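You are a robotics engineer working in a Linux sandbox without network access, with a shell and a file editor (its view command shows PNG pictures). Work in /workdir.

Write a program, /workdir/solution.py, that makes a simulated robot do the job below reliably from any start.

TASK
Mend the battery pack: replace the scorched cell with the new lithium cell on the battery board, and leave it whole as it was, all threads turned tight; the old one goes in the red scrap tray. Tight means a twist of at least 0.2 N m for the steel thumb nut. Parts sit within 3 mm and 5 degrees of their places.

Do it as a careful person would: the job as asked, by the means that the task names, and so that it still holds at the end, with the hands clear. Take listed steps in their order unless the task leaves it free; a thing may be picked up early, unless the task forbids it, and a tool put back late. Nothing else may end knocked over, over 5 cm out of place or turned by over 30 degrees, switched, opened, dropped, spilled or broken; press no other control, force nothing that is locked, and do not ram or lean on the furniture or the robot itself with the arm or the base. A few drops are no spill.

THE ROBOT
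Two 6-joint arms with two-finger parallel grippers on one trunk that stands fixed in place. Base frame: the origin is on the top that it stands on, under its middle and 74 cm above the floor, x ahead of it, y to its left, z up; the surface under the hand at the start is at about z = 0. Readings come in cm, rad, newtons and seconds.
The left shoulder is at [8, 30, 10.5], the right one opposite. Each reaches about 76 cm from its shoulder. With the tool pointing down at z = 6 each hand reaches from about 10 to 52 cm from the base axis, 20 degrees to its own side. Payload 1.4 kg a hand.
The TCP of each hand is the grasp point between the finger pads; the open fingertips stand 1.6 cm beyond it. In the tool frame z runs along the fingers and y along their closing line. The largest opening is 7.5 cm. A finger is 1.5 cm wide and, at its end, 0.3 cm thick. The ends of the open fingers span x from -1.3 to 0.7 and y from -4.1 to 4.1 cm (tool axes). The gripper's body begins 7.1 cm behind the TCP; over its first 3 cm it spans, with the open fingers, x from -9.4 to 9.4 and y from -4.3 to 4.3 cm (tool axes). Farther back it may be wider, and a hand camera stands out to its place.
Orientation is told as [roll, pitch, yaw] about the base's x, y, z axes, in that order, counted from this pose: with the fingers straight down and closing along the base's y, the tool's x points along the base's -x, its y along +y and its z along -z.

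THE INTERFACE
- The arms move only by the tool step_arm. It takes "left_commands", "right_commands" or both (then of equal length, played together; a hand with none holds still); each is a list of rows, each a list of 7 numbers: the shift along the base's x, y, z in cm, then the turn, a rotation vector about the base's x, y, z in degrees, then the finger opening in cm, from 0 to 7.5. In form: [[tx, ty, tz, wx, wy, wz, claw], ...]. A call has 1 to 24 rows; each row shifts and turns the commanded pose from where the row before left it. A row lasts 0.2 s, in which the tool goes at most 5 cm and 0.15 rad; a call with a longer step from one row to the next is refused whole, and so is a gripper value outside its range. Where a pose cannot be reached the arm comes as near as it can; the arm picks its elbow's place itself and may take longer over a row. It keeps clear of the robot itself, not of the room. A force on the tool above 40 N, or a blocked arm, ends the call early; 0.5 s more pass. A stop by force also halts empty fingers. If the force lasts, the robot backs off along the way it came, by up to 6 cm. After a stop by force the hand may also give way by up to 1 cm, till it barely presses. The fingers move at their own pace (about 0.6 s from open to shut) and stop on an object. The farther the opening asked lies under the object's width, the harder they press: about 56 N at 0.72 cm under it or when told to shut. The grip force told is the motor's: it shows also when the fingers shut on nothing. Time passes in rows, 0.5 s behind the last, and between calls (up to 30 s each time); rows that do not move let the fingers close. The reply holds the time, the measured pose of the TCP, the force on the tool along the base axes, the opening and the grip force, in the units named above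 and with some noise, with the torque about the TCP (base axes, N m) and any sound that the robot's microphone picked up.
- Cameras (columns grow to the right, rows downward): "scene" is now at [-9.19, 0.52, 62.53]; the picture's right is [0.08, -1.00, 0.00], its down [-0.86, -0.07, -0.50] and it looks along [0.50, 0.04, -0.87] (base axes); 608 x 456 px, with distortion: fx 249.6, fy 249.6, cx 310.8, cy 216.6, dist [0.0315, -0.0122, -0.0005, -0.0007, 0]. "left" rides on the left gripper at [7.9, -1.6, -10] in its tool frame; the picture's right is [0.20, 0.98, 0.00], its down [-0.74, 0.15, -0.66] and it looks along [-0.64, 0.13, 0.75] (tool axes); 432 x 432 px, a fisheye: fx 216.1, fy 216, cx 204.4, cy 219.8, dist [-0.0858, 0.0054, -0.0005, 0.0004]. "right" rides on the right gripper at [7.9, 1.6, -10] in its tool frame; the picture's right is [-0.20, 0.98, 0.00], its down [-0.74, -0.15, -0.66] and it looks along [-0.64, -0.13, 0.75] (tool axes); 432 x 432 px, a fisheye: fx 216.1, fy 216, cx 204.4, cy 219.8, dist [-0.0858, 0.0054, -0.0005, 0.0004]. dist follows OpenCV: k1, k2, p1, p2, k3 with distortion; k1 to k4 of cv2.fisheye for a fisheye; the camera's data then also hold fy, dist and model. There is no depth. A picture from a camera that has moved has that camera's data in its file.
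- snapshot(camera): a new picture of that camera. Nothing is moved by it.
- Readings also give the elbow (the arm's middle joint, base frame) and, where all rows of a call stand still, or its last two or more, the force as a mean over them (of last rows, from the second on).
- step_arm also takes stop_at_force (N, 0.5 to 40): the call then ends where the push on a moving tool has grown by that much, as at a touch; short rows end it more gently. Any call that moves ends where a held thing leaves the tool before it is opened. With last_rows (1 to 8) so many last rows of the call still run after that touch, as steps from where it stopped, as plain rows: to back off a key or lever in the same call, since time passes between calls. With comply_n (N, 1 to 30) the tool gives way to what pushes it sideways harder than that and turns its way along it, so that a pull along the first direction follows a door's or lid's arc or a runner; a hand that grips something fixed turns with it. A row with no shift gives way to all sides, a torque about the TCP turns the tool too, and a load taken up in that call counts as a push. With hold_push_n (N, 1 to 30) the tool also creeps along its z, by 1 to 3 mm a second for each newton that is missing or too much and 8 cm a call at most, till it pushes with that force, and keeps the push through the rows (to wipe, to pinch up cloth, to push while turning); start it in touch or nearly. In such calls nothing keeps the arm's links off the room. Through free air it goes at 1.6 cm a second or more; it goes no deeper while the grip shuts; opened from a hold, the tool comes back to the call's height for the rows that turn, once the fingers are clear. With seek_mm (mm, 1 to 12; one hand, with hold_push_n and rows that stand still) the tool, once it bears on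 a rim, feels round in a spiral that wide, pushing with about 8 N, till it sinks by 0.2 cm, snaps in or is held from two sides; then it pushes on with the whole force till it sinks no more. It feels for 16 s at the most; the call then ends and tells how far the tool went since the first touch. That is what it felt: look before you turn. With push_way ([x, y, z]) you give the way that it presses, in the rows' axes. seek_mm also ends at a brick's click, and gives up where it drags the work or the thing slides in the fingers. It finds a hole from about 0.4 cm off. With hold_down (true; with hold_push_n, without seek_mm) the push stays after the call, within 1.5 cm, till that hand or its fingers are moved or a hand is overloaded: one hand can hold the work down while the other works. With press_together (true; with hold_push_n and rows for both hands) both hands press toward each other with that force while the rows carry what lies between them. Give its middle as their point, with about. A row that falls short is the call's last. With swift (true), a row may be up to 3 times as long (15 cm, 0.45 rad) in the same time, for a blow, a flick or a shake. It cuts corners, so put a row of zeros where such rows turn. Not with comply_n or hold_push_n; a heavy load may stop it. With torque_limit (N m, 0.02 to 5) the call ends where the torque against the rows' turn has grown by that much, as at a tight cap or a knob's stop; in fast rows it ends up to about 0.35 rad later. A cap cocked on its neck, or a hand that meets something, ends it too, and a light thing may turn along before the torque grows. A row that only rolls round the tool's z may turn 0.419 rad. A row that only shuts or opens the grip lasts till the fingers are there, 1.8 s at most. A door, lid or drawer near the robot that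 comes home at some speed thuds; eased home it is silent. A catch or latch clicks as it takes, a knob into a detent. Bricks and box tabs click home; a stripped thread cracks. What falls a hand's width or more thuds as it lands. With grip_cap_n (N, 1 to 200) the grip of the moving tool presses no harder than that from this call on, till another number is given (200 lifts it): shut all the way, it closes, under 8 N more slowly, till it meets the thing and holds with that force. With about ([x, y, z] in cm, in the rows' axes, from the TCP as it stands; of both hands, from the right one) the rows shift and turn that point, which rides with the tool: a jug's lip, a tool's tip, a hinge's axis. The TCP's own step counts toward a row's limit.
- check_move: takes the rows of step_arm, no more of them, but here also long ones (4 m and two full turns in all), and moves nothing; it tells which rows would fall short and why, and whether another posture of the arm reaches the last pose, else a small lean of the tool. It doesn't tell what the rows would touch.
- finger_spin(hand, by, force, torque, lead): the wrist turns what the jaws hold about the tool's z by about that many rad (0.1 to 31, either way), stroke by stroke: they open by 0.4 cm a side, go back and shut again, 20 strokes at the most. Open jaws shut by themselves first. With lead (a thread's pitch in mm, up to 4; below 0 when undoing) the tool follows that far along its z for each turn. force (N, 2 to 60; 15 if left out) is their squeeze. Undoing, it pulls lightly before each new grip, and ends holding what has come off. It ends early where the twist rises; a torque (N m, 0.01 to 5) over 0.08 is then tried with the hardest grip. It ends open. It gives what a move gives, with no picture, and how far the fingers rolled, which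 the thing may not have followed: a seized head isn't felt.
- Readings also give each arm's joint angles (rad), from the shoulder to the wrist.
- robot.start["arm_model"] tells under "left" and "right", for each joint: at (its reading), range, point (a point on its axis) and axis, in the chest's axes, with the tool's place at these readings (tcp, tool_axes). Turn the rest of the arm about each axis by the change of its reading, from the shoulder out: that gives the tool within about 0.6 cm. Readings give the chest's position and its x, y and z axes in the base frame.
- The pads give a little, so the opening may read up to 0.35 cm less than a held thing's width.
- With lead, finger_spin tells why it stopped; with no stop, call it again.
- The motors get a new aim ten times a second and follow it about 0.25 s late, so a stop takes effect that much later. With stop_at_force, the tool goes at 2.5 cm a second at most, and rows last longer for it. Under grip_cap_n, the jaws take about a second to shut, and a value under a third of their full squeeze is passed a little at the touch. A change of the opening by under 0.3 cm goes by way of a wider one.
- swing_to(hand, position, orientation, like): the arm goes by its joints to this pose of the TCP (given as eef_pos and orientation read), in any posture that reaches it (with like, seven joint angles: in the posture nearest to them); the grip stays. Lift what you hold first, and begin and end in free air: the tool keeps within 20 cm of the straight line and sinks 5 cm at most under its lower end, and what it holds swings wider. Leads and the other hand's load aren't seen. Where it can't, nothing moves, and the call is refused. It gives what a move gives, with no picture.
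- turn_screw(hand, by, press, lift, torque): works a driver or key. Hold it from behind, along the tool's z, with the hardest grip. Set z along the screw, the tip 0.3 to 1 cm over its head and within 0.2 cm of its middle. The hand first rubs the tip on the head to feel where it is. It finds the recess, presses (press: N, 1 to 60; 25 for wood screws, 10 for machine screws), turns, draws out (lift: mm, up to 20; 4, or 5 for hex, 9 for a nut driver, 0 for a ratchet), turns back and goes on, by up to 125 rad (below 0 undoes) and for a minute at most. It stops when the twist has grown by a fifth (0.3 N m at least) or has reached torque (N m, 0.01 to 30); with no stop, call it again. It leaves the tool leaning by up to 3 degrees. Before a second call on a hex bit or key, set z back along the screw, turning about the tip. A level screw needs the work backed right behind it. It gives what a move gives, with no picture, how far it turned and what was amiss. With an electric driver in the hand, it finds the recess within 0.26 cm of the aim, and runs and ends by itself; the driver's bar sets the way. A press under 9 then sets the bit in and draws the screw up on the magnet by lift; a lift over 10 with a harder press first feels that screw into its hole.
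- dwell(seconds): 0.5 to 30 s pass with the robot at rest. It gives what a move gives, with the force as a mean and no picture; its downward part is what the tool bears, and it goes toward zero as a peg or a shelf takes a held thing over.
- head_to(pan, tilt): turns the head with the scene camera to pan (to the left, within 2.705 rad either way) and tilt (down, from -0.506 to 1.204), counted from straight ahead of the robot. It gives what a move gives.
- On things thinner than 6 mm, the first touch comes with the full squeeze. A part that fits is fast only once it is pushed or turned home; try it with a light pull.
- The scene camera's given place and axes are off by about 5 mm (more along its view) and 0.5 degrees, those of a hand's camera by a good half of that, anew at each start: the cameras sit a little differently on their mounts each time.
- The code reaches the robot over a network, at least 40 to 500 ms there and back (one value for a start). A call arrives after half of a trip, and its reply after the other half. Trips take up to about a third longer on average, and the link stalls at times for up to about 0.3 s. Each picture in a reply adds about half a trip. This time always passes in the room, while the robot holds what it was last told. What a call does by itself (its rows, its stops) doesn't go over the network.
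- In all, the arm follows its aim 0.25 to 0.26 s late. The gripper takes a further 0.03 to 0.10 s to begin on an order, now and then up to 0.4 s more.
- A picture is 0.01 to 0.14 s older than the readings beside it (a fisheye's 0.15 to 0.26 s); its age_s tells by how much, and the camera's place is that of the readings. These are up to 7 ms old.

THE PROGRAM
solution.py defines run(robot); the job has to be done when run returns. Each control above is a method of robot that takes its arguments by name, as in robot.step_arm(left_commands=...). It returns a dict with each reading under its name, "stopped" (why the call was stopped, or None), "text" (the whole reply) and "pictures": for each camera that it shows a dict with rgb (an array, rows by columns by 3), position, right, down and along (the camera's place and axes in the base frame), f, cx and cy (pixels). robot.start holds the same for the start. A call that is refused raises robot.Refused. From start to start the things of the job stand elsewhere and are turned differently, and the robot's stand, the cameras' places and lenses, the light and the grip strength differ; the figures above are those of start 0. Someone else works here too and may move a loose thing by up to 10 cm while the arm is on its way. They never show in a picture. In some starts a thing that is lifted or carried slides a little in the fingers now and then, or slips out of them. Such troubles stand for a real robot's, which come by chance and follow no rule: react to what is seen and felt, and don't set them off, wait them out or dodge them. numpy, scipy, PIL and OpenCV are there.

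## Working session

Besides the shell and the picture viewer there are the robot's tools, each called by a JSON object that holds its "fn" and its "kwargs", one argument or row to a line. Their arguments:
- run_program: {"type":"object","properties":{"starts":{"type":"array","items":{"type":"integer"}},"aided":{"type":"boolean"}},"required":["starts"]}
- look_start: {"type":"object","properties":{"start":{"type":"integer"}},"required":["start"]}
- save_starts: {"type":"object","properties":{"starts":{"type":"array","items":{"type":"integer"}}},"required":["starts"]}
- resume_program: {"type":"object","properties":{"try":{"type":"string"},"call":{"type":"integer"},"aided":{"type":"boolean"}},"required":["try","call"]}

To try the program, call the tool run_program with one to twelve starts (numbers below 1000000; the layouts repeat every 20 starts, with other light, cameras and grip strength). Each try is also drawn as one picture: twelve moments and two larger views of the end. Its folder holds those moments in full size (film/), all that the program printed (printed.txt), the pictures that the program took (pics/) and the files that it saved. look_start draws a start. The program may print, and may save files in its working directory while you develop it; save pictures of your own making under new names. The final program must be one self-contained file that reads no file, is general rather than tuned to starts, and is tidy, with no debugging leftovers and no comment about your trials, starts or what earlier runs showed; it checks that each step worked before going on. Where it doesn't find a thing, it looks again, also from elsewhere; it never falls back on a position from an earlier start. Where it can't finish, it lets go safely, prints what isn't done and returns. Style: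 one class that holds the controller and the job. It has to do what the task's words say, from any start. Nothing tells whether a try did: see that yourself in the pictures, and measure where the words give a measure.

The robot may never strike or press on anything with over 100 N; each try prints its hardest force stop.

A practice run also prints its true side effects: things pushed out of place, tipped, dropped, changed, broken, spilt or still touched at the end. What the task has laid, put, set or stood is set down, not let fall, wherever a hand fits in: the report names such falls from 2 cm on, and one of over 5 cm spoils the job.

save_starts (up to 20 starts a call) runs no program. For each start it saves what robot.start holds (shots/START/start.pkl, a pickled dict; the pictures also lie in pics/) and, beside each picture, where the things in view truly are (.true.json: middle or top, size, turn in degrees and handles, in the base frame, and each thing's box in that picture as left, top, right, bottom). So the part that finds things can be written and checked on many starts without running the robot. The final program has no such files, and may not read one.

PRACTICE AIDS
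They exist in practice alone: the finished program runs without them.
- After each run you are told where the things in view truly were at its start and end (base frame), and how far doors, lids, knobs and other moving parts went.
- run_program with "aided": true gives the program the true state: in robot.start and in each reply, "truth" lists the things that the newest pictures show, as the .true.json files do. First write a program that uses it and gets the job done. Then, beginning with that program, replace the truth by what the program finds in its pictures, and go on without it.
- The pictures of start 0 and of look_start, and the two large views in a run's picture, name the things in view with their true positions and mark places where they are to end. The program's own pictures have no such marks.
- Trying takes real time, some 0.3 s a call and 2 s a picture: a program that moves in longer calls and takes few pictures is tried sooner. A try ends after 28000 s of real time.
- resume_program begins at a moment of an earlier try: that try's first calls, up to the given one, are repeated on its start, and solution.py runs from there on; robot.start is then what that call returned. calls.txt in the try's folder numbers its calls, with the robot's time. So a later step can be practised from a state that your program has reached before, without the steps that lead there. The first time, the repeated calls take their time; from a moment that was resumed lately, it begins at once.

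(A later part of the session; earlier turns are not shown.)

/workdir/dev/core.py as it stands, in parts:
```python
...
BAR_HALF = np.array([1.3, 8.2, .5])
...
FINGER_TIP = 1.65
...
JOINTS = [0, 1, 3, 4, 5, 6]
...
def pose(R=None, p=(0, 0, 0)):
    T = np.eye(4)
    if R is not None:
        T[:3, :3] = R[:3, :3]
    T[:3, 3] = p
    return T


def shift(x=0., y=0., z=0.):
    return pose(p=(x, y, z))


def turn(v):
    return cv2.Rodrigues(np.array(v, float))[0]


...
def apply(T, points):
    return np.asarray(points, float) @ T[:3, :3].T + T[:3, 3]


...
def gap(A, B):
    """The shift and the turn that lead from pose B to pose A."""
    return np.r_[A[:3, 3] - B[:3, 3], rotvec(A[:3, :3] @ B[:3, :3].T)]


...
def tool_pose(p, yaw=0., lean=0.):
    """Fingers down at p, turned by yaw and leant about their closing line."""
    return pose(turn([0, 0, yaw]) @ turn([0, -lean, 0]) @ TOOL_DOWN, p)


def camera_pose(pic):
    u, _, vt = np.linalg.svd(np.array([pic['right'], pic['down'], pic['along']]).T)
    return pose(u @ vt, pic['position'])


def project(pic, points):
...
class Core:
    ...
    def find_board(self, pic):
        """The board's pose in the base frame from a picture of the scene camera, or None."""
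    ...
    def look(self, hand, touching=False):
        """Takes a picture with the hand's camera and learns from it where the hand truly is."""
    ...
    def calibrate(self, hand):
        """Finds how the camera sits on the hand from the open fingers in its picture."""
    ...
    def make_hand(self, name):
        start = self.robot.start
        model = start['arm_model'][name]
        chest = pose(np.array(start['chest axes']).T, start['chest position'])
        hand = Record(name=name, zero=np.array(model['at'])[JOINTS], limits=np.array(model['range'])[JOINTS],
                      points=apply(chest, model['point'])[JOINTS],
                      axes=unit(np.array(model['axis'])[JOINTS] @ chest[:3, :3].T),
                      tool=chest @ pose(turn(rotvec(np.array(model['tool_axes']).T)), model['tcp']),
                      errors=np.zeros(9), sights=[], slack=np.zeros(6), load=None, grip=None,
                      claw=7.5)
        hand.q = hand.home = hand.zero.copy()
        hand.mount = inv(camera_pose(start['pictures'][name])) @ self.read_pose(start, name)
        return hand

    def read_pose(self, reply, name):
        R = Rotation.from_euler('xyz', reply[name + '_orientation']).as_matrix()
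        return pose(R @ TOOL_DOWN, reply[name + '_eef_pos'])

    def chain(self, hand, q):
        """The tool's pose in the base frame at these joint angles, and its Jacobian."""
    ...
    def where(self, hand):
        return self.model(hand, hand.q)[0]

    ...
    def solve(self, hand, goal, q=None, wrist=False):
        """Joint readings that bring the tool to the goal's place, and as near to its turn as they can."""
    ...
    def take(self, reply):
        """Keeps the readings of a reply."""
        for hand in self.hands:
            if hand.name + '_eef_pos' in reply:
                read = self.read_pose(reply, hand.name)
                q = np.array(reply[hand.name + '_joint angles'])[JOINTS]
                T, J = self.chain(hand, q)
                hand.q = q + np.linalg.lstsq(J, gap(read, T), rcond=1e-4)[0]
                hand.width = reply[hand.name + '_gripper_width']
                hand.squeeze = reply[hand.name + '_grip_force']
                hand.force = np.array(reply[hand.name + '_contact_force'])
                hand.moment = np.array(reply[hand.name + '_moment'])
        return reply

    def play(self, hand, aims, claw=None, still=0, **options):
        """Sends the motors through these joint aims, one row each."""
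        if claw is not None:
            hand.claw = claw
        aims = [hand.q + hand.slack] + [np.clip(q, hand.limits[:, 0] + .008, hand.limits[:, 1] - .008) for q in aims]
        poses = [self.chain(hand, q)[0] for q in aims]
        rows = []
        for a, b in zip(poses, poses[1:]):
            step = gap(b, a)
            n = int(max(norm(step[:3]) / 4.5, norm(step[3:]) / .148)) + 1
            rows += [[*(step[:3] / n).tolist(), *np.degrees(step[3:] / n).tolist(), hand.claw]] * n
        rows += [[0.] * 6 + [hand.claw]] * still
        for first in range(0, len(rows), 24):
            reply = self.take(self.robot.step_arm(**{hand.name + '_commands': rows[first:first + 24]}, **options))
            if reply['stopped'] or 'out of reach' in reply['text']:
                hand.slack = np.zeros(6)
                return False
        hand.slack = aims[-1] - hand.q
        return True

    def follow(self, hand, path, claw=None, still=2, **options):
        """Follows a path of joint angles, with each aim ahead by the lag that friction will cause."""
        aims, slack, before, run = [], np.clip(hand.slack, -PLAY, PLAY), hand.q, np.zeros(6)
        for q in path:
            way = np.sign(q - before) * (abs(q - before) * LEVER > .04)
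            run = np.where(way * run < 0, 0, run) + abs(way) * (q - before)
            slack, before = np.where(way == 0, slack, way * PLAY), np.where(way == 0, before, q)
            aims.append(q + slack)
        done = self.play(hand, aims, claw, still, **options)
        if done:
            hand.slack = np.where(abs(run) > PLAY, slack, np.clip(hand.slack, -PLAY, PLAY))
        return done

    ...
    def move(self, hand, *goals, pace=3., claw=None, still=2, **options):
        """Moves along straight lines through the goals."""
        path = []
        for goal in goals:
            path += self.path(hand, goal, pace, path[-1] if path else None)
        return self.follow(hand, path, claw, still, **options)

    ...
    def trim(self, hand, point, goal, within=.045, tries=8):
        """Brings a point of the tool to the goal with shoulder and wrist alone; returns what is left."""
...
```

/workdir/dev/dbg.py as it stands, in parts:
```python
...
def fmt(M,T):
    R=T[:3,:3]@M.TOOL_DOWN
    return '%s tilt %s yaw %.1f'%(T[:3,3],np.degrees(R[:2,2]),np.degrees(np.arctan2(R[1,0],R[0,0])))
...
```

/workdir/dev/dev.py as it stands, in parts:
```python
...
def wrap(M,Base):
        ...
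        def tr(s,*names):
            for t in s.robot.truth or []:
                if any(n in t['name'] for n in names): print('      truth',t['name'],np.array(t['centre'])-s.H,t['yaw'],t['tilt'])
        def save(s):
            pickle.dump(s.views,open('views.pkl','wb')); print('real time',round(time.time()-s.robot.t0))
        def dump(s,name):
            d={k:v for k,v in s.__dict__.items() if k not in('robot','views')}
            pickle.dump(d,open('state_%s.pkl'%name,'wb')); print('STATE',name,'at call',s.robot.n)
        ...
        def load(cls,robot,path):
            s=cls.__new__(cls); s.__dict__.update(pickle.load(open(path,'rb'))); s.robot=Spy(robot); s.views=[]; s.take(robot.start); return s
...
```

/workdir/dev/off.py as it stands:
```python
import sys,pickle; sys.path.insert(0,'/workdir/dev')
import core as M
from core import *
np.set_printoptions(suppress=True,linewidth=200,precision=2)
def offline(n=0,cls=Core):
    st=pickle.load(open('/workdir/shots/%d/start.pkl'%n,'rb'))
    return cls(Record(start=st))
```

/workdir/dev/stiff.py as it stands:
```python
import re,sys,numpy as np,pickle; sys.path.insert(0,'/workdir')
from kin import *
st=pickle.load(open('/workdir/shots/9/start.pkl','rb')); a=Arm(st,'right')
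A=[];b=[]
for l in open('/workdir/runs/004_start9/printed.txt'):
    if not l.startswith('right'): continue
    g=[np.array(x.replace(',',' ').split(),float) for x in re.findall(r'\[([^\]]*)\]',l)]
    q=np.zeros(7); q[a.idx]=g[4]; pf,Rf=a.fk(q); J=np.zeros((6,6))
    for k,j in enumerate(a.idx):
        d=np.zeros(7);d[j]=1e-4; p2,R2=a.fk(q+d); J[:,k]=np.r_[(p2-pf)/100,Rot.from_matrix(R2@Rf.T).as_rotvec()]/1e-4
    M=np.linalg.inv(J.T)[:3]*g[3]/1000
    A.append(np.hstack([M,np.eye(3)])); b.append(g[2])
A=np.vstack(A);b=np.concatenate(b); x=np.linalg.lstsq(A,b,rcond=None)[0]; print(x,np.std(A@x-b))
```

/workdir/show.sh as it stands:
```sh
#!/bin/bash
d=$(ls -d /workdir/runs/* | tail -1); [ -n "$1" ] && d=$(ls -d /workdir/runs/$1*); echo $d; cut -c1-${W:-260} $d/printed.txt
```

```bash
cd /workdir && python3 dev/stiff.py; head -c 2500 runs/004_start9/printed.txt; cat > dev/t7.py <<'E'
from off import *
for n in range(20):
    st=pickle.load(open('/workdir/shots/%d/start.pkl'%n,'rb'))
    print(n,*[np.r_[st[h+'_eef_pos'],1000*np.array(st[h+'_orientation']),st[h+'_contact_force']].round(1).tolist() for h in('left','right')])
E
python3 dev/t7.py
```

```text
[  5.89527263  21.00160813  11.93662751   2.7170369  -33.10375012
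   8.80332478  -0.0844514   -0.13915132  -0.03812566] 0.5875909110046152
right [ 30. -25.  12.] -> [ 0.11 -0.22 -0.38] [2.2, -0.6, 0.6] [-13.  15.   2.  -3. -11. -15.] [0.174 0.062 1.782 1.298 1.571 0.174] None 7.5 False
right [ 30. -25.  12.] -> [ 0.14 -0.22 -0.39] [2.1, -0.1, 0.4] [-12.  13.   2.  -5.  -9. -15.] [0.174 0.062 1.782 1.298 1.571 0.174] None 6.0 False
right [ 30. -25.  12.] -> [ 0.1  -0.22 -0.4 ] [1.6, -0.2, 0.2] [-12.  13.   2.  -5.  -9. -15.] [0.174 0.062 1.782 1.298 1.571 0.174] None 4.5 False
right [ 30. -25.  12.] -> [ 0.13 -0.23 -0.4 ] [2.5, -0.4, 1.9] [-12.  13.   3.  -6.  -7. -15.] [0.174 0.062 1.782 1.298 1.571 0.174] None 2.99 False
right [ 30. -25.  12.] -> [ 0.09 -0.22 -0.41] [1.5, 0.0, 0.0] [-12.  13.   3.  -5.  -7. -15.] [0.174 0.062 1.782 1.298 1.571 0.174] None 1.48 False
right [ 30. -25.  12.] -> [ 0.08 -0.22 -0.42] [1.5, -0.9, 0.7] [-10.  13.   3.  -5.  -7. -15.] [0.174 0.062 1.782 1.298 1.571 0.174] None 0.0 False
right [ 30.1 -25.   12. ] -> [-0.04 -0.2  -0.42] [-0.1, -0.3, 0.1] [-10.  10.   7.  -5.  -7. -15.] [0.174 0.065 1.778 1.298 1.571 0.174] None 0.0 False
right [ 30.2 -25.   12. ] -> [-0.14 -0.2  -0.43] [0.5, -0.4, -0.2] [ -9.   6.  11.  -5.  -7. -14.] [0.173 0.069 1.774 1.298 1.571 0.173] None 0.0 False
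right [ 30.3 -25.   12. ] -> [-0.23 -0.19 -0.43] [-0.5, -1.0, -0.7] [ -8.   2.  15.  -6.  -7. -13.] [0.172 0.073 1.77  1.299 1.571 0.172] None 0.0 False
right [ 30.4 -25.   12. ] -> [-0.34 -0.19 -0.43] [-1.4, -1.1, -1.7] [ -8.   0.  19.  -6.  -7. -13.] [0.172 0.077 1.766 1.299 1.571 0.172] None 0.0 False
right [ 30.5 -25.   12. ] -> [-0.34 -0.18 -0.37] [-0.8, -0.4, -0.3] [ -7.  -3.  20.  -6.  -7. -12.] [0.171 0.08  1.762 1.299 1.571 0.171] None 0.0 False
right [ 30.6 -25.   12. ] -> [-0.26 -0.13 -0.2 ] [-1.8, -0.2, -1.0] [ -7.  -7.  17.  -7.  -7. -12.] [0.171 0.084 1.758 1.3   1.571 0.171] None 0.0 False
right [ 30.7 -25.   12. ] -> [-0.34 -0.12 -0.2 ] [-2.3, -0.6, -0.8] [ -6. -11.  19.  -7.  -7. -11.] [0.17  0.088 1.754 1.3   1.571 0.17 ] None 0.0 False
right [ 30.8 -25.   12. ] -> [-0.29 -0.1  -0.16] [-2.1, -0.5, -1.3] [ -5. -11.  18.  -7.  -7. -11.] [0.169 0.091 1.75  1.3   1.571 0.17 ] None 0.0 False
right [ 30.7 -25.   12. ] -> [-0.17 -0.07 -0.13] [-2.0, -1.1, -1.0] [-6. -8. 14. -7. -7. -6.] [0.17  0.088 1.754 1.3   1.571 0.17 ] None 0.0 False
right [ 30.6 -25.   12. ] -> [-0.07 -0.05 -0.12] [-1.3, -1.3, -0.9] [-5. -4. 10. -7. -7. -7.] [0.171 0.084 1.758 1.3   1.571 0.171] None 0.0 False
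right [ 30.5 -25.   12. ] -> [ 0.03 -0.03 -0.13] [-0.1, 0.1, -0.1] [-5. -0.  4. -6. -7. -5.] [00 [39.8, 29.4, 11.7, -12.0, 6.0, 5.0, 1.1, -0.3, -0.6] [39.7, -29.4, 12.5, 12.0, 12.0, -5.0, -0.3, -0.1, -0.3]
1 [39.4, 29.4, 11.9, -10.0, 16.0, 3.0, 0.2, 0.0, -0.6] [39.8, -29.5, 12.5, 9.0, 10.0, -7.0, 0.5, 1.0, -0.9]
2 [39.8, 29.4, 11.8, -12.0, 2.0, 4.0, -0.4, 0.1, -0.8] [39.8, -29.4, 12.5, 12.0, 9.0, -4.0, -0.6, 0.5, 0.1]
3 [39.8, 29.4, 11.4, -11.0, 0.0, 4.0, 0.1, 0.3, -0.1] [39.9, -29.5, 12.4, 12.0, 9.0, -7.0, 0.7, 1.0, 0.4]
4 [39.8, 29.4, 11.7, -9.0, 2.0, 0.0, 0.7, 0.1, 0.0] [39.7, -29.4, 12.5, 12.0, 12.0, -3.0, -0.3, -0.2, -0.4]
5 [39.7, 29.4, 11.8, -11.0, 5.0, 2.0, -0.3, -0.7, -0.5] [39.9, -29.4, 12.5, 11.0, 7.0, -3.0, -0.4, 0.4, 0.1]
6 [39.7, 29.4, 11.8, -14.0, 5.0, 7.0, -0.3, 0.0, -0.5] [39.8, -29.5, 12.5, 9.0, 9.0, -7.0, -0.1, 0.3, 0.2]
7 [39.5, 29.5, 11.9, -11.0, 9.0, 5.0, -0.1, -0.8, 0.0] [39.8, -29.4, 12.5, 10.0, 9.0, -3.0, 0.2, 0.8, -0.2]
8 [39.8, 29.4, 11.7, -14.0, 1.0, 6.0, -0.3, -0.5, 0.2] [39.8, -29.4, 12.6, 14.0, 10.0, -2.0, -0.7, -0.4, 0.0]
9 [39.7, 29.4, 11.4, -10.0, 5.0, 4.0, -0.2, -0.3, -0.4] [39.9, -29.4, 12.5, 10.0, 10.0, -5.0, 0.6, -0.5, 1.1]
10 [39.6, 29.4, 12.3, -12.0, 7.0, 5.0, -0.4, -0.3, -0.4] [39.8, -29.5, 12.5, 12.0, 9.0, 16.0, 0.0, 1.2, -0.2]
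11 [39.7, 29.4, 11.8, -10.0, 5.0, 4.0, -0.2, -0.3, -0.6] [39.9, -29.5, 12.5, 12.0, 7.0, 17.0, -0.4, -0.3, 0.1]
12 [39.7, 29.4, 11.7, -10.0, 5.0, 5.0, 0.4, -0.1, 0.0] [39.8, -29.4, 12.5, 11.0, 9.0, -5.0, -0.3, 0.4, -0.3]
13 [39.8, 29.4, 11.7, -14.0, 2.0, 4.0, 0.1, -0.2, 0.0] [39.8, -29.4, 12.5, 10.0, 11.0, -5.0, 0.4, 0.2, -0.5]
14 [39.7, 29.4, 11.8, -10.0, 4.0, 4.0, -0.5, -0.1, -1.1] [39.8, -29.4, 12.5, 12.0, 10.0, -5.0, 0.5, 0.0, 0.0]
15 [39.8, 29.4, 11.2, -10.0, 1.0, 5.0, 0.1, 0.7, 0.4] [39.8, -29.4, 12.5, 14.0, 11.0, -3.0, -1.0, -0.2, 0.1]
16 [39.8, 29.4, 11.7, -10.0, 3.0, 2.0, -0.3, 0.1, 0.2] [39.7, -29.4, 12.5, 12.0, 13.0, -5.0, -0.4, 0.9, -0.8]
17 [39.7, 29.4, 11.8, -12.0, 5.0, 2.0, -0.1, 0.0, 1.2] [39.8, -29.4, 12.5, 12.0, 10.0, -7.0, 0.3, 0.8, 0.4]
18 [39.7, 29.4, 11.7, -12.0, 7.0, 3.0, 0.5, 0.2, 0.8] [39.8, -29.4, 12.5, 14.0, 10.0, 0.0, -0.1, -0.5, 0.4]
19 [39.8, 29.4, 11.7, -14.0, 4.0, 4.0, 0.2, -0.5, 0.5] [39.8, -29.4, 12.5, 10.0, 10.0, -5.0, 0.3, -0.7, 0.1]
```

```bash
cd /workdir && python3 - <<'E'
import re
s=open('dev/core.py').read()
old=s[s.index("    def play(self"):s.index("    def follow(self")]
new='''    def joints_for(self, hand, T, q):
        """The joint readings near q at which the tool's pose reads T."""
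        for _ in range(3):
            now, J = self.chain(hand, q)
            q = q + np.linalg.lstsq(J, gap(T, now), rcond=1e-4)[0]
        return q

    def play(self, hand, aims, claw=None, still=0, **options):
        """Sends the motors through these joint aims, one row each."""
        if claw is not None:
            hand.claw = claw
        sag = self.joints_for(hand, hand.command, hand.q) - hand.q - hand.slack
        aims = [np.clip(q + sag, hand.limits[:, 0] + .005, hand.limits[:, 1] - .005) for q in aims]
        poses = [hand.command] + [self.chain(hand, q)[0] for q in aims]
        rows = []
        for a, b in zip(poses, poses[1:]):
            step = gap(b, a)
            n = int(max(norm(step[:3]) / 4.5, norm(step[3:]) / .148)) + 1
            rows += [[*(step[:3] / n).tolist(), *np.degrees(step[3:] / n).tolist(), hand.claw]] * n
        rows += [[0.] * 6 + [hand.claw]] * still
        for first in range(0, len(rows), 24):
            reply = self.take(self.robot.step_arm(**{hand.name + '_commands': rows[first:first + 24]}, **options))
            if reply['stopped'] or 'out of reach' in reply['text']:
                hand.slack, hand.command = np.zeros(6), self.chain(hand, hand.q)[0]
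                return False
        hand.command = poses[-1]
        hand.slack = self.joints_for(hand, hand.command, hand.q) - hand.q - sag
        return True

'''
s=s.replace(old,new)
s=s.replace("""        hand.mount = inv(camera_pose(start['pictures'][name])) @ self.read_pose(start, name)
""","""        hand.command = self.read_pose(start, name)
        hand.mount = inv(camera_pose(start['pictures'][name])) @ hand.command
""")
s=s.replace("""                read = self.read_pose(reply, hand.name)
                q = np.array(reply[hand.name + '_joint angles'])[JOINTS]
                T, J = self.chain(hand, q)
                hand.q = q + np.linalg.lstsq(J, gap(read, T), rcond=1e-4)[0]
""","""                hand.q = self.joints_for(hand, self.read_pose(reply, hand.name),
                                         np.array(reply[hand.name + '_joint angles'])[JOINTS])
""")
open('dev/core.py','w').write(s)
E
cat > solution.py <<'E'
import sys; sys.path.insert(0,'/workdir/dev')
import core as M
from core import *
from dev import *
L=[]
def run(robot):
    c=wrap(M,Core)(robot)
    try: go(c)
    finally: c.save(); pickle.dump((L,c.hands),open('log.pkl','wb'))
def go(c):
    robot=c.robot; c.quiet=True
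    c.H=np.r_[[t for t in robot.truth if t['name']=='cell holder'][0]['centre'][:2],0]
    c.board=c.find_board(robot.start['pictures']['scene'])
    c.things.append(Record(name='bar',T=shift(0,0,9.2),box=(-BAR_HALF,BAR_HALF)))
    h=c.hands[1]
    def G(tag,n=10):
        c.play(h,[],still=n)
        J=c.chain(h,h.q)[1].copy(); J[:3]/=100
        tau=J.T@np.r_[h.force,h.moment]; e=c.joints_for(h,h.command,h.q)-h.q
        L.append((tag,h.command.copy(),h.q.copy(),h.force,h.moment,h.slack.copy()))
        print('  %-6s e'%tag,np.round(1000*e).astype(int),'slack',np.round(1000*h.slack).astype(int),'tau',tau,'F',h.force,'M',h.moment)
    G('start',20)
    c.move(h,tool_pose((0,-20,14)),still=2); G('a'); print(c.calibrate(h))
    for p,y in (((0,-20,17),1.5),((3,-17,20),-.9),((-4,-22,16),0),((2,-12,17),2.2),((0,-15,21),-.8),((-3,-12,18),.5)):
        c.move(h,tool_pose(p,y,.15)); G('free')
    pt=np.array([-.2,0,FINGER_TIP])
    A=lambda z: apply(c.pack,(0,-6.8,z))
    d=apply(c.board,A(0))-h.points[0]; az=np.arctan2(d[1],d[0]); a,b=az-1.8,az+1.8
    def at(yaw,z,p=pt): return tool_pose(A(z),yaw,np.radians(9.3))@shift(*-p)
    def P(tag): 
        G(tag); T=c.where(h); print('        at',apply(T,pt)-A(9.7),fmt(M,T@pose(turn([0,np.radians(9.3),0]))).split('tilt')[1],'w',h.width)
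    def sweep(y0,y1,claw,p=pt,**k):
        path=[];q=h.q; z=apply(c.where(h),p)[2]
        for y in np.linspace(y0,y1,27)[1:]:
            q=c.solve(h,at(y,z,p),q,wrist=True); path.append(q)
        c.follow(h,path,claw,still=1,**k); P('sweep')
    c.move(h,at(b,12.),claw=4.2,still=3); c.look(h); P('hover')
    sweep(b,a,4.2); c.look(h)
    c.move(h,at(a,10.3),pace=.7,still=3); P('down'); c.look(h)
    for k in range(3):
        c.trim(h,pt,A(10.3),.08,3); P('ready')
        c.play(h,[],claw=0,still=2,grip_cap_n=200 if k==0 else 25); P('shut')
        p=apply(inv(c.where(h)),A(apply(c.where(h),pt)[2])); p[1]=0
        sweep(a,b,0,p)
        c.play(h,[],claw=4.2,still=1); P('open')
        sweep(b,a,4.2); c.look(h); c.tr('nut')
    c.move(h,at(a,14),still=3); G('up')
    for p,y in (((0,-20,17),1.5),((3,-17,20),-.9)):
        c.move(h,tool_pose(p,y,.15)); G('free')
E
```

```text
(no output)
```

{"fn": "run_program", "kwargs": {
  "starts": [0,1],
  "aided": true
}}

```text
start 0: the program ran to its end; ended at 191 s after 75 calls; force stops 0; side effects: none; picture: runs/015_start0/film.png
truly, at the start (base frame, cm): lithium cell middle [32.0, 5.6, 5.5], turned -90.0 degrees; lithium cell middle [32.0, 3.2, 5.5], turned -90.0 degrees; lithium cell middle [36.6, -10.3, 4.3], turned -96.0 degrees; lithium cell middle [32.0, -1.6, 5.5], turned -90.0 degrees; contact bar middle [32.0, 2.0, 9.2], turned -90.0 degrees; steel thumb nut middle [32.0, 8.8, 10.4], turned -90.0 degrees; steel thumb nut middle [32.0, -4.8, 10.4], turned -90.0 degrees; scorched cell middle [32.0, 0.8, 5.5], turned -90.0 degrees; scrap top [33.0, 26.0, 1.4], turned -90.0 degrees; red scrap tray middle [33.0, 26.0, 2.4], turned -90.0 degrees; cell holder middle [32.0, 2.0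, 5.8], turned -90.0 degrees; battery board middle [35.0, 2.0, 1.3], turned -90.0 degrees; battery leaflet middle [65.9, -2.0, 13.3], turned -92.0 degrees
truly, at the end (base frame, cm): lithium cell middle [31.9, 5.5, 5.5], turned -91.0 degrees; lithium cell middle [31.8, 3.1, 5.5], turned -91.0 degrees; lithium cell middle [36.6, -10.3, 4.3], turned -96.0 degrees; lithium cell middle [31.7, -1.7, 5.5], turned -91.0 degrees; contact bar middle [31.8, 1.9, 9.2], turned -91.0 degrees; steel thumb nut middle [32.0, 8.7, 10.4], turned -91.0 degrees; steel thumb nut middle [31.6, -4.9, 10.6], turned 165.0 degrees; scorched cell middle [31.7, 0.7, 5.5], turned -91.0 degrees; scrap top [33.0, 26.0, 1.4], turned -90.0 degrees; red scrap tray middle [33.0, 26.0, 2.4], turned -90.0 degrees; cell holder middle [31.8, 1.9, 5.8], turned -91.0 degrees; battery board middle [35.0, 2.0, 1.3], turned -90.0 degrees; battery leaflet middle [65.9, -2.0, 13.3], turned -92.0 degrees
-9] slack [ 7  0  7 -3 10  2] tau [ 0.12 -0.07 -0.28 -0.24 -0.07 -0.03] F [0.4 0.9 0.2] M [ 0.02 -0.01 -0.02]
        at [-0.22 -0.1   0.82]  [0.04 0.11] yaw 146.7 w 4.22
  sweep  e [  0 -15   6   6   8  18] slack [-8 -1  8  8  9  0] tau [-0.01  0.01 -0.05 -0.08  0.03  0.  ] F [ 0.2  0.1 -0.1] M [ 0.   -0.03  0.01]
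        at [-0.08 -0.36  0.72]  [0.43 0.39] yaw -58.3 w 4.22
 look 8 right 168 0.94 doubt 0.079 off [-0.01  0.03 -0.02] [-0.12  0.03 -0.  ] pack [-0.13 -0.  ] -0.9 TCP [-0.53 -6.76 12.03] tilt [-4.47  8.13] yaw -58.2 w 4.22
      truth steel thumb nut [ 0.   6.7 10.4] -91.0 0
      truth steel thumb nut [-0.2 -6.9 10.6] -39.0 0
  ready  e [  0 -13   4  -5   7  13] slack [-8  1  6 -8  8  9] tau [-0.1   0.14  0.03 -0.05  0.04 -0.04] F [ 0.5 -0.1 -0.3] M [0.01 0.05 0.05]
        at [0.2  0.21 0.79]  [-0.1  -1.21] yaw -58.6 w 4.22
   #59 step_arm {'grip_cap_n': 25} | None |  | w 2.58 g 20.9 F [2.1, 1.5, 0.3] M [-0.12, 0.14, 0.05] t 145.1
  shut   e [  0 -13   5 -15   9  12] slack [ -8   1   7 -17   9   8] tau [ 0.04 -0.31 -0.72 -0.36 -0.11  0.01] F [1.6 1.5 1.5] M [-0.07  0.16  0.06]
        at [0.01 0.09 0.8 ]  [ 0.34 -0.95] yaw -58.6 w 2.58
  sweep  e [  8  -8   3  11   8 -12] slack [8 6 5 8 9 0] tau [-0.11  0.38 -0.11 -0.25 -0.03  0.01] F [ 1.4  1.1 -0.5] M [-0.09  0.17 -0.05]
        at [-0.19  0.08  0.95]  [-0.4 -0.3] yaw 147.5 w 2.57
  open   e [ 9 -9  4  4  9 -9] slack [ 8  5  5  1 10  3] tau [ 0.09  0.29  0.21 -0.01 -0.04  0.01] F [-0.2  0.2 -0.9] M [-0.01 -0.02 -0.01]
        at [-0.29 -0.03  0.96]  [-0.11 -0.08] yaw 147.6 w 4.14
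  sweep  e [-1 -9  2  5 10 10] slack [-8  5  4  9 10 -1] tau [ 0.23  0.14  0.37  0.26 -0.06 -0.11] F [-1.1 -0.4 -0.5] M [0.01 0.   0.06]
        at [-0.09 -0.36  0.84]  [0.19 0.08] yaw -58.6 w 4.14
 look 9 right 168 0.93 doubt 0.072 off [-0.02 -0.04 -0.03] [ 0.09 -0.02 -0.04] pack [-0.23 -0.02] -1.5 TCP [-0.53 -6.72 12.17] tilt [-4.62  8.07] yaw -58.6 w 4.14
      truth steel thumb nut [ 0.   6.7 10.4] -91.0 0
      truth steel thumb nut [-0.4 -6.9 10.6] 165.0 0
  up     e [  8 -24   0   3 -10  14] slack [  2 -15 -12   8  -9   3] tau [-0.13  0.38  0.35  0.07  0.14 -0.03] F [ 0.1 -0.5 -1.2] M [-0.02 -0.03  0.02]
  free   e [ -6 -20  14  -6 -13 -11] slack [ -7 -14  13  -9  -8  -8] tau [ 0.28  0.16 -0.53 -0.62 -0.12 -0.03] F [1.9 2.1 0.1] M [-0.06  0.   -0.04]
  free   e [  7 -24  19   3   9   8] slack [  6 -15  15   8   8   6] tau [-0.12 -0.17 -0.94 -0.78 -0.02  0.09] F [3.1 1.  1.7] M [0.   0.04 0.05]
real time 329

start 1: the program ran to its end; ended at 184 s after 71 calls; force stops 0; side effects: none; picture: runs/015_start1/film.png
truly, at the start (base frame, cm): lithium cell middle [27.0, 0.6, 5.5], turned -90.0 degrees; lithium cell middle [27.0, -1.8, 5.5], turned -90.0 degrees; lithium cell middle [36.7, -17.0, 4.3], turned 28.0 degrees; lithium cell middle [27.0, -6.6, 5.5], turned -90.0 degrees; contact bar middle [27.0, -3.0, 9.2], turned -90.0 degrees; steel thumb nut middle [27.0, 3.8, 10.4], turned -90.0 degrees; steel thumb nut middle [27.0, -9.8, 10.4], turned -90.0 degrees; scorched cell middle [27.0, -4.2, 5.5], turned -90.0 degrees; scrap top [28.0, 21.0, 1.4], turned -90.0 degrees; red scrap tray middle [28.0, 21.0, 2.4], turned -90.0 degrees; battery board middle [30.0, -3.0, 1.3], turned -90.0 degrees; cell holder middle [27.0, -3.0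, 5.8], turned -90.0 degrees; battery leaflet middle [60.0, -2.9, 13.3], turned -92.0 degrees; blue t-shirt middle [31.7, 70.7, 3.2], its own corners (two of the hem, then the upper outer ends) [[29.5, 68.1, 0.1], [30.4, 74.4, 0.1], [29.4, 79.7, 0.1], [35.6, 67.2, 0.1]], the middle of its top edge [32.8, 72.7, 5.8], 18% lying open
truly, at the end (base frame, cm): lithium cell middle [26.9, 0.5, 5.5], turned -91.0 degrees; lithium cell middle [26.9, -1.9, 5.5], turned -91.0 degrees; lithium cell middle [36.7, -17.0, 4.3], turned 28.0 degrees; lithium cell middle [26.8, -6.7, 5.5], turned -91.0 degrees; contact bar middle [26.8, -3.1, 9.2], turned -91.0 degrees; steel thumb nut middle [27.0, 3.7, 10.4], turned -91.0 degrees; steel thumb nut middle [26.7, -9.9, 10.6], turned 165.0 degrees; scorched cell middle [26.8, -4.3, 5.5], turned -91.0 degrees; scrap top [28.0, 21.0, 1.4], turned -90.0 degrees; red scrap tray middle [28.0, 21.0, 2.4], turned -90.0 degrees; cell holder middle [26.8, -3.1, 5.8], turned -91.0 degrees; battery board middle [30.0, -3.0, 1.3], turned -90.0 degrees; battery leaflet middle [60.0, -2.9, 13.3], turned -92.0 degrees; blue t-shirt middle [31.7, 70.7, 3.2], its own corners (two of the hem, then the upper outer ends) [[29.5, 68.1, 0.1], [30.4, 74.4, 0.1], [29.4, 79.7, 0.1], [35.6, 67.2, 0.1]], the middle of its top edge [32.8, 72.7, 5.8], 18% lying open
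k [ 8 -2  9  3 -6  8] tau [-0.16  0.16  0.05 -0.1   0.13 -0.01] F [ 0.7 -0.1 -0.6] M [-0.02 -0.03  0.  ]
        at [-0.23  0.12  0.76]  [-0.2  -0.39] yaw 146.6 w 4.18
  sweep  e [-5 -5  3 12 -5 11] slack [-7 -3  8  8 -2  2] tau [-0.02 -0.16 -0.46 -0.33  0.02  0.04] F [0.9 0.7 0.5] M [ 0.01 -0.05  0.02]
        at [ 0.   -0.18  0.68]  [ 0.33 -0.4 ] yaw -59.6 w 4.18
 look 8 right 170 0.96 doubt 0.075 off [ 0.   -0.03  0.  ] [0.03 0.06 0.04] pack [-0.11  0.01] -0.9 TCP [-0.43 -6.58 11.98] tilt [-4.4   7.63] yaw -59.7 w 4.18
      truth steel thumb nut [ 0.   6.8 10.4] -91.0 0
      truth steel thumb nut [-0.2 -6.8 10.6] -39.0 0
  ready  e [ -6  -5   2  -5 -10   2] slack [-9 -3  7 -9 -8  8] tau [ 0.06 -0.13 -0.49 -0.31 -0.03  0.04] F [0.9 1.1 0.7] M [-0.04  0.01  0.02]
        at [-0.07  0.01  0.68]  [ 0.48 -0.86] yaw -60.1 w 4.18
   #55 step_arm {'grip_cap_n': 25} | None |  | w 2.56 g 26.0 F [1.2, 1.4, 1.7] M [-0.06, 0.18, 0.06] t 139.1
  shut   e [-7 -5  2 -1 -8  1] slack [-9 -3  8 -4 -6  7] tau [-0.07 -0.36 -0.61 -0.18  0.03  0.02] F [0.9 0.5 1.7] M [-0.08  0.04  0.02]
        at [0.   0.13 0.71]  [ 0.31 -1.15] yaw -60.1 w 2.56
  sweep  e [  0  -1   1  15 -16 -21] slack [  8   1   7   7 -10   3] tau [-0.46 -0.06  0.09 -0.01  0.23  0.06] F [ 0.6 -1.4 -0.4] M [ 0.12 -0.11 -0.05]
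        at [-0.05  0.1   0.8 ]  [-0.8  -0.47] yaw 146.7 w 2.59
  open   e [ -4   0   1  14 -13 -21] slack [ 4  2  6  6 -7  4] tau [ 0.   -0.01 -0.24 -0.24  0.01 -0.  ] F [0.5 0.7 0. ] M [ 0.   -0.04 -0.04]
        at [-0.2   0.2   0.81]  [-0.65 -0.56] yaw 147.0 w 4.15
  sweep  e [-5 -2  1 10 -4 11] slack [-7  0  6  7  2  2] tau [ 0.27  0.08  0.13  0.03 -0.08 -0.03] F [-0.7  0.5 -0.4] M [-0.02 -0.05  0.02]
        at [-0.17 -0.24  0.73]  [ 0.57 -0.48] yaw -59.1 w 4.15
 look 9 right 171 0.96 doubt 0.077 off [ 0.01 -0.01 -0.  ] [-0.04  0.08 -0.  ] pack [-0.14 -0.01] -1.1 TCP [-0.61 -6.63 12.03] tilt [-4.27  7.44] yaw -59.1 w 4.15
      truth steel thumb nut [ 0.   6.7 10.4] -91.0 0
      truth steel thumb nut [-0.3 -6.9 10.6] 165.0 0
  up     e [  4  14 -22  19  12   7] slack [  8  16 -14  11  10  11] tau [-0.02  0.16  0.49  0.34  0.06 -0.1 ] F [-0.8 -1.1 -0.8] M [0.   0.01 0.04]
  free   e [-16 -14  12  10 -13 -25] slack [ -7 -15  13  10 -10  -8] tau [ 0.37 -0.28 -0.45 -0.08 -0.24  0.02] F [-0.3  1.7  1.6] M [-0.03  0.    0.  ]
  free   e [ -1 -12   5   9   8   3] slack [  7 -14   6   9   9   6] tau [-0.11 -0.24 -0.88 -0.59 -0.03  0.07] F [2.3 0.4 1.9] M [0.04 0.01 0.03]
real time 323
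```

```bash
cd /workdir && for s in 0 1; do W=150 ./show.sh 015_start$s | grep -E "^  [a-z]+ +e |^        at" | sed -E 's/ +/ /g; s/F \[.*//' | paste -sd' ' | sed -E 's/ (start|a|free|hover|sweep|down|ready|shut|open|up) e /\n\1 e /g'; done
```

```text
start e [-1 0 0 0 0 -1] slack [-1 0 0 0 0 -1] tau [ 0.08 -0.24 -0.24 -0.05 -0.03 -0.01]  
a e [ 3 -17 10 9 13 11] slack [ 7 -15 14 9 8 10] tau [-0.12 -0.23 -0.62 -0.42 0.03 0. ]  
free e [ 4 -17 14 8 -16 -16] slack [ 7 -15 13 10 -10 -10] tau [ 0.05 -0.17 -0.53 -0.38 -0.02 -0.01]  
free e [ 6 -21 14 8 12 9] slack [ 8 -15 15 9 9 9] tau [-0.23 -0.18 -0.76 -0.65 0.03 0.06]  
free e [ 4 -13 11 -7 -15 -12] slack [ 6 -14 12 -8 -10 -8] tau [ 0.05 -0.13 -0.55 -0.38 -0.01 0.06]  
free e [ 6 19 -23 15 -12 -15] slack [ 8 16 -15 12 -9 -10] tau [ 0.3 -0.1 0.63 0.71 -0.13 0.17]  
free e [ -4 -15 10 9 14 14] slack [ -8 -16 14 6 9 9] tau [-0.07 -0.13 -0.75 -0.64 -0.05 0.11]  
free e [ 10 15 14 -14 -10 -9] slack [ 8 14 14 -11 -9 -10] tau [-0.28 -0.44 -0.26 0.11 0.16 -0.01]  
hover e [ -6 14 10 6 -13 -6] slack [-6 15 13 10 -8 -9] tau [ 0.17 0.08 0.23 0.17 -0.09 0.05]   at [0.02 0.16 2.04] [-0.2 0.32] yaw 147.6 w 4.21 
sweep e [-3 11 5 6 7 16] slack [-8 12 8 8 9 0] tau [ 0.63 -0.03 0.07 0.08 -0.29 -0.05]   at [-0.01 -0.17 1.85] [0.67 0.48] yaw -59.0 w 4.21 
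down e [ 0 -22 11 -7 9 16] slack [ -5 -15 13 -9 10 0] tau [-0.18 -0.05 -0.67 -0.65 0.08 0.06]   at [0.15 0.04 0.42] [ 0.09 -0.1 ] yaw -59.1 w 4.21 
ready e [ 0 -25 13 -9 9 14] slack [ -5 -11 15 -12 9 -3] tau [ 0.16 -0.06 -0.5 -0.44 -0.09 0.05]   at [ 0.04 -0.02 0.51] [-0.1 0.07] yaw -59.2 w 4.21 
shut e [ 0 -23 10 -9 9 14] slack [ -5 -9 12 -11 9 -3] tau [ 0.53 0.08 -0.4 -0.35 -0.36 0.07]   at [ 0. -0.05 0.51] [-0.1 0.07] yaw -59.2 w 2.56 
sweep e [ 10 -20 8 10 13 -2] slack [ 8 -6 10 2 12 3] tau [-0.36 0.13 -0.13 -0.26 0.03 0.02]   at [-0.25 0.05 0.69] [ 0.07 -0.23] yaw 147.1 w 2.56 
open e [ 9 -19 7 5 11 -2] slack [ 7 -5 9 -2 11 2] tau [ 0.12 -0.26 -0.6 -0.44 -0.09 -0.11]   at [-0.36 -0.04 0.7 ] [0.18 0.04] yaw 147.1 w 4.18 
sweep e [ -1 -18 6 2 7 15] slack [-7 -4 8 10 10 -2] tau [-0.17 0.05 -0.37 -0.39 0.08 0.03]   at [-0.19 -0.47 0.57] [0.36 0.56] yaw -58.7 w 4.18 
ready e [ 0 -16 2 10 -9 14] slack [-6 -2 4 11 -8 -4] tau [ 0.15 -0.02 -0.42 -0.42 -0.04 0.03]   at [0.02 0.1 0.63] [ 0.62 -0.98] yaw -58.9 w 4.18 
shut e [ 0 -18 5 3 -8 14] slack [-6 -4 7 3 -6 -4] tau [ 0. 0.06 -0.09 -0.12 0.01 -0.03]   at [-0.08 0.01 0.62] [ 0.96 -0.78] yaw -58.9 w 2.59 
sweep e [ 10 -13 4 14 8 -9] slack [ 8 1 6 9 10 2] tau [-0.18 0.03 -0.15 -0.28 0.06 -0.01]   at [-0.02 0.08 0.81] [-0.41 -0.33] yaw 146.7 w 2.59 
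open e [ 9 -14 5 2 8 -9] slack [ 7 0 7 -3 10 2] tau [ 0.12 -0.07 -0.28 -0.24 -0.07 -0.03]   at [-0.22 -0.1 0.82] [0.04 0.11] yaw 146.7 w 4.22 
sweep e [ 0 -15 6 6 8 18] slack [-8 -1 8 8 9 0] tau [-0.01 0.01 -0.05 -0.08 0.03 0. ]   at [-0.08 -0.36 0.72] [0.43 0.39] yaw -58.3 w 4.22 
ready e [ 0 -13 4 -5 7 13] slack [-8 1 6 -8 8 9] tau [-0.1 0.14 0.03 -0.05 0.04 -0.04]   at [0.2 0.21 0.79] [-0.1 -1.21] yaw -58.6 w 4.22 
shut e [ 0 -13 5 -15 9 12] slack [ -8 1 7 -17 9 8] tau [ 0.04 -0.31 -0.72 -0.36 -0.11 0.01]   at [0.01 0.09 0.8 ] [ 0.34 -0.95] yaw -58.6 w 2.58 
sweep e [ 8 -8 3 11 8 -12] slack [8 6 5 8 9 0] tau [-0.11 0.38 -0.11 -0.25 -0.03 0.01]   at [-0.19 0.08 0.95] [-0.4 -0.3] yaw 147.5 w 2.57 
open e [ 9 -9 4 4 9 -9] slack [ 8 5 5 1 10 3] tau [ 0.09 0.29 0.21 -0.01 -0.04 0.01]   at [-0.29 -0.03 0.96] [-0.11 -0.08] yaw 147.6 w 4.14 
sweep e [-1 -9 2 5 10 10] slack [-8 5 4 9 10 -1] tau [ 0.23 0.14 0.37 0.26 -0.06 -0.11]   at [-0.09 -0.36 0.84] [0.19 0.08] yaw -58.6 w 4.14 
up e [ 8 -24 0 3 -10 14] slack [ 2 -15 -12 8 -9 3] tau [-0.13 0.38 0.35 0.07 0.14 -0.03]  
free e [ -6 -20 14 -6 -13 -11] slack [ -7 -14 13 -9 -8 -8] tau [ 0.28 0.16 -0.53 -0.62 -0.12 -0.03]  
free e [ 7 -24 19 3 9 8] slack [ 6 -15 15 8 8 6] tau [-0.12 -0.17 -0.94 -0.78 -0.02 0.09] 

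start e [0 0 1 0 1 0] slack [0 0 1 0 1 0] tau [-0.18 -0.12 0.13 0.22 0.15 -0.05]  
a e [ 5 -13 8 10 10 9] slack [ 8 -15 13 10 9 9] tau [ 0.11 -0.03 -0.47 -0.38 -0.08 -0. ]  
free e [ 4 -13 11 8 -6 -9] slack [ 8 -14 13 10 -10 -9] tau [-0.18 -0.04 -0.43 -0.32 0.16 -0.07]  
free e [ 4 -9 4 13 8 10] slack [ 7 -15 5 9 7 5] tau [ 0.25 -0.08 -0.3 -0.24 -0.21 0.02]  
free e [ -7 -9 10 -13 -10 -12] slack [ -7 -16 14 -11 -9 -7] tau [ 0.1 -0.09 -0.51 -0.27 -0.08 0.01]  
free e [ 4 11 -9 1 -7 -10] slack [ 8 14 -12 8 -10 -8] tau [-0.19 0.23 0.84 0.52 0.09 0.11]  
free e [-10 -14 17 7 7 9] slack [ -8 -14 13 10 10 9] tau [-0.04 0.07 -0.4 -0.48 0.02 0.02]  
free e [ 4 11 11 -12 -9 -16] slack [ 8 14 14 -11 -9 -9] tau [-0.1 -0.2 -0.23 0.06 0.1 0.01]  
hover e [ -6 12 9 10 -8 -15] slack [-7 14 11 9 -9 -8] tau [ 0.18 -0.28 -0.17 0.08 -0.12 0.05]   at [ 0.11 -0.18 2.18] [-0. 0.5] yaw 146.3 w 4.2 
sweep e [-7 10 6 9 -7 11] slack [-8 12 8 9 -7 0] tau [ 0.01 -0.02 -0.11 -0.12 0.04 -0.01]   at [-0.16 -0.05 2.07] [0.52 0.23] yaw -59.5 w 4.2 
down e [ -7 -13 8 -8 -7 6] slack [ -7 -10 13 -10 -7 -4] tau [-0.07 -0.39 -0.76 -0.35 -0.01 0.03]   at [0.02 0.01 0.63] [-0.24 -0.2 ] yaw -60.7 w 4.2 
ready e [ -7 -12 7 -7 -7 6] slack [ -7 -10 12 -9 -7 -4] tau [-0.02 -0.04 -0.32 -0.21 0. 0.04]   at [-0.07 -0.08 0.57] [-0.14 0.03] yaw -60.7 w 4.2 
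shut e [ -7 -13 7 -4 -8 4] slack [ -8 -10 12 -5 -9 -7] tau [ 0.19 0.02 -0.81 -0.49 -0.18 0.02]   at [ 0.03 -0.03 0.56] [-0.37 -0.02] yaw -60.8 w 2.6 
sweep e [ 0 -9 8 10 -6 -20] slack [ 9 -7 13 9 -9 2] tau [-0.38 0.05 -0.49 -0.41 0.11 -0.01]   at [-0.32 0.15 0.73] [-0.18 -0.44] yaw 145.7 w 2.59 
open e [ -1 -9 7 10 -7 -17] slack [ 8 -7 12 9 -10 5] tau [ 0.25 -0.25 -0.32 -0.11 -0.13 -0.03]   at [-0.32 0.15 0.72] [-0.22 -0.4 ] yaw 145.9 w 4.2 
sweep e [ -7 -10 6 8 -6 4] slack [-7 -8 11 8 -9 -2] tau [ 0.04 -0.06 -0.19 -0.16 0. 0.01]   at [ 0.04 -0.29 0.61] [-0. -0.1] yaw -59.6 w 4.2 
ready e [ -7 -10 6 8 -9 4] slack [-7 -8 11 8 -7 -2] tau [ 0.05 -0.12 -0.33 -0.26 -0.04 0.03]   at [0.1 0.01 0.65] [ 0.57 -0.92] yaw -59.6 w 4.2 
shut e [-5 -9 5 7 -3 4] slack [-5 -7 10 8 -1 -2] tau [-0.14 0.23 -0.25 -0.24 0.06 0.05]   at [0.03 0.03 0.66] [ 0.84 -1.16] yaw -59.8 w 2.62 
sweep e [ 1 -5 5 12 -14 -13] slack [ 9 -3 11 8 -10 3] tau [-0.27 -0.27 -0.3 -0.19 0.15 -0.01]   at [-0.05 0.15 0.79] [-0.57 -0.42] yaw 146.3 w 2.58 
open e [ 0 -4 4 7 -10 -8] slack [ 8 -2 9 3 -6 8] tau [-0.16 0.16 0.05 -0.1 0.13 -0.01]   at [-0.23 0.12 0.76] [-0.2 -0.39] yaw 146.6 w 4.18 
sweep e [-5 -5 3 12 -5 11] slack [-7 -3 8 8 -2 2] tau [-0.02 -0.16 -0.46 -0.33 0.02 0.04]   at [ 0. -0.18 0.68] [ 0.33 -0.4 ] yaw -59.6 w 4.18 
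ready e [ -6 -5 2 -5 -10 2] slack [-9 -3 7 -9 -8 8] tau [ 0.06 -0.13 -0.49 -0.31 -0.03 0.04]   at [-0.07 0.01 0.68] [ 0.48 -0.86] yaw -60.1 w 4.18 
shut e [-7 -5 2 -1 -8 1] slack [-9 -3 8 -4 -6 7] tau [-0.07 -0.36 -0.61 -0.18 0.03 0.02]   at [0. 0.13 0.71] [ 0.31 -1.15] yaw -60.1 w 2.56 
sweep e [ 0 -1 1 15 -16 -21] slack [ 8 1 7 7 -10 3] tau [-0.46 -0.06 0.09 -0.01 0.23 0.06]   at [-0.05 0.1 0.8 ] [-0.8 -0.47] yaw 146.7 w 2.59 
open e [ -4 0 1 14 -13 -21] slack [ 4 2 6 6 -7 4] tau [ 0. -0.01 -0.24 -0.24 0.01 -0. ]   at [-0.2 0.2 0.81] [-0.65 -0.56] yaw 147.0 w 4.15 
sweep e [-5 -2 1 10 -4 11] slack [-7 0 6 7 2 2] tau [ 0.27 0.08 0.13 0.03 -0.08 -0.03]   at [-0.17 -0.24 0.73] [ 0.57 -0.48] yaw -59.1 w 4.15 
up e [ 4 14 -22 19 12 7] slack [ 8 16 -14 11 10 11] tau [-0.02 0.16 0.49 0.34 0.06 -0.1 ]  
free e [-16 -14 12 10 -13 -25] slack [ -7 -15 13 10 -10 -8] tau [ 0.37 -0.28 -0.45 -0.08 -0.24 0.02]  
free e [ -1 -12 5 9 8 3] slack [ 7 -14 6 9 9 6] tau [-0.11 -0.24 -0.88 -0.59 -0.03 0.07] 
```

```bash
cd /workdir && cat > dev/t8.py <<'E'
from off import *
ims=[]
for s,ks in ((0,(4,7,8,26)),(1,(6,9,10,26)),(2,(7,9,20,24))):
    V={v['k']:v for v in pickle.load(open('/workdir/runs/014_start%d/views.pkl'%s,'rb'))}
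    row=[]
    for k in ks:
        v=V[k]; u=project(v['pic'],apply(v['T']@v['pack'],(0,-6.8,10.4))).astype(int)
        im=v['pic']['rgb'][u[1]-50:u[1]+50,u[0]-50:u[0]+50,::-1][::-1,::-1]
        row.append(cv2.resize((255*(im/255.)**.7).astype(np.uint8),None,fx=3.2,fy=3.2,interpolation=cv2.INTER_CUBIC))
    ims.append(np.hstack(row))
cv2.imwrite('v/a.png',np.vstack(ims))
E
python3 dev/t8.py
```

```text
(no output)
```

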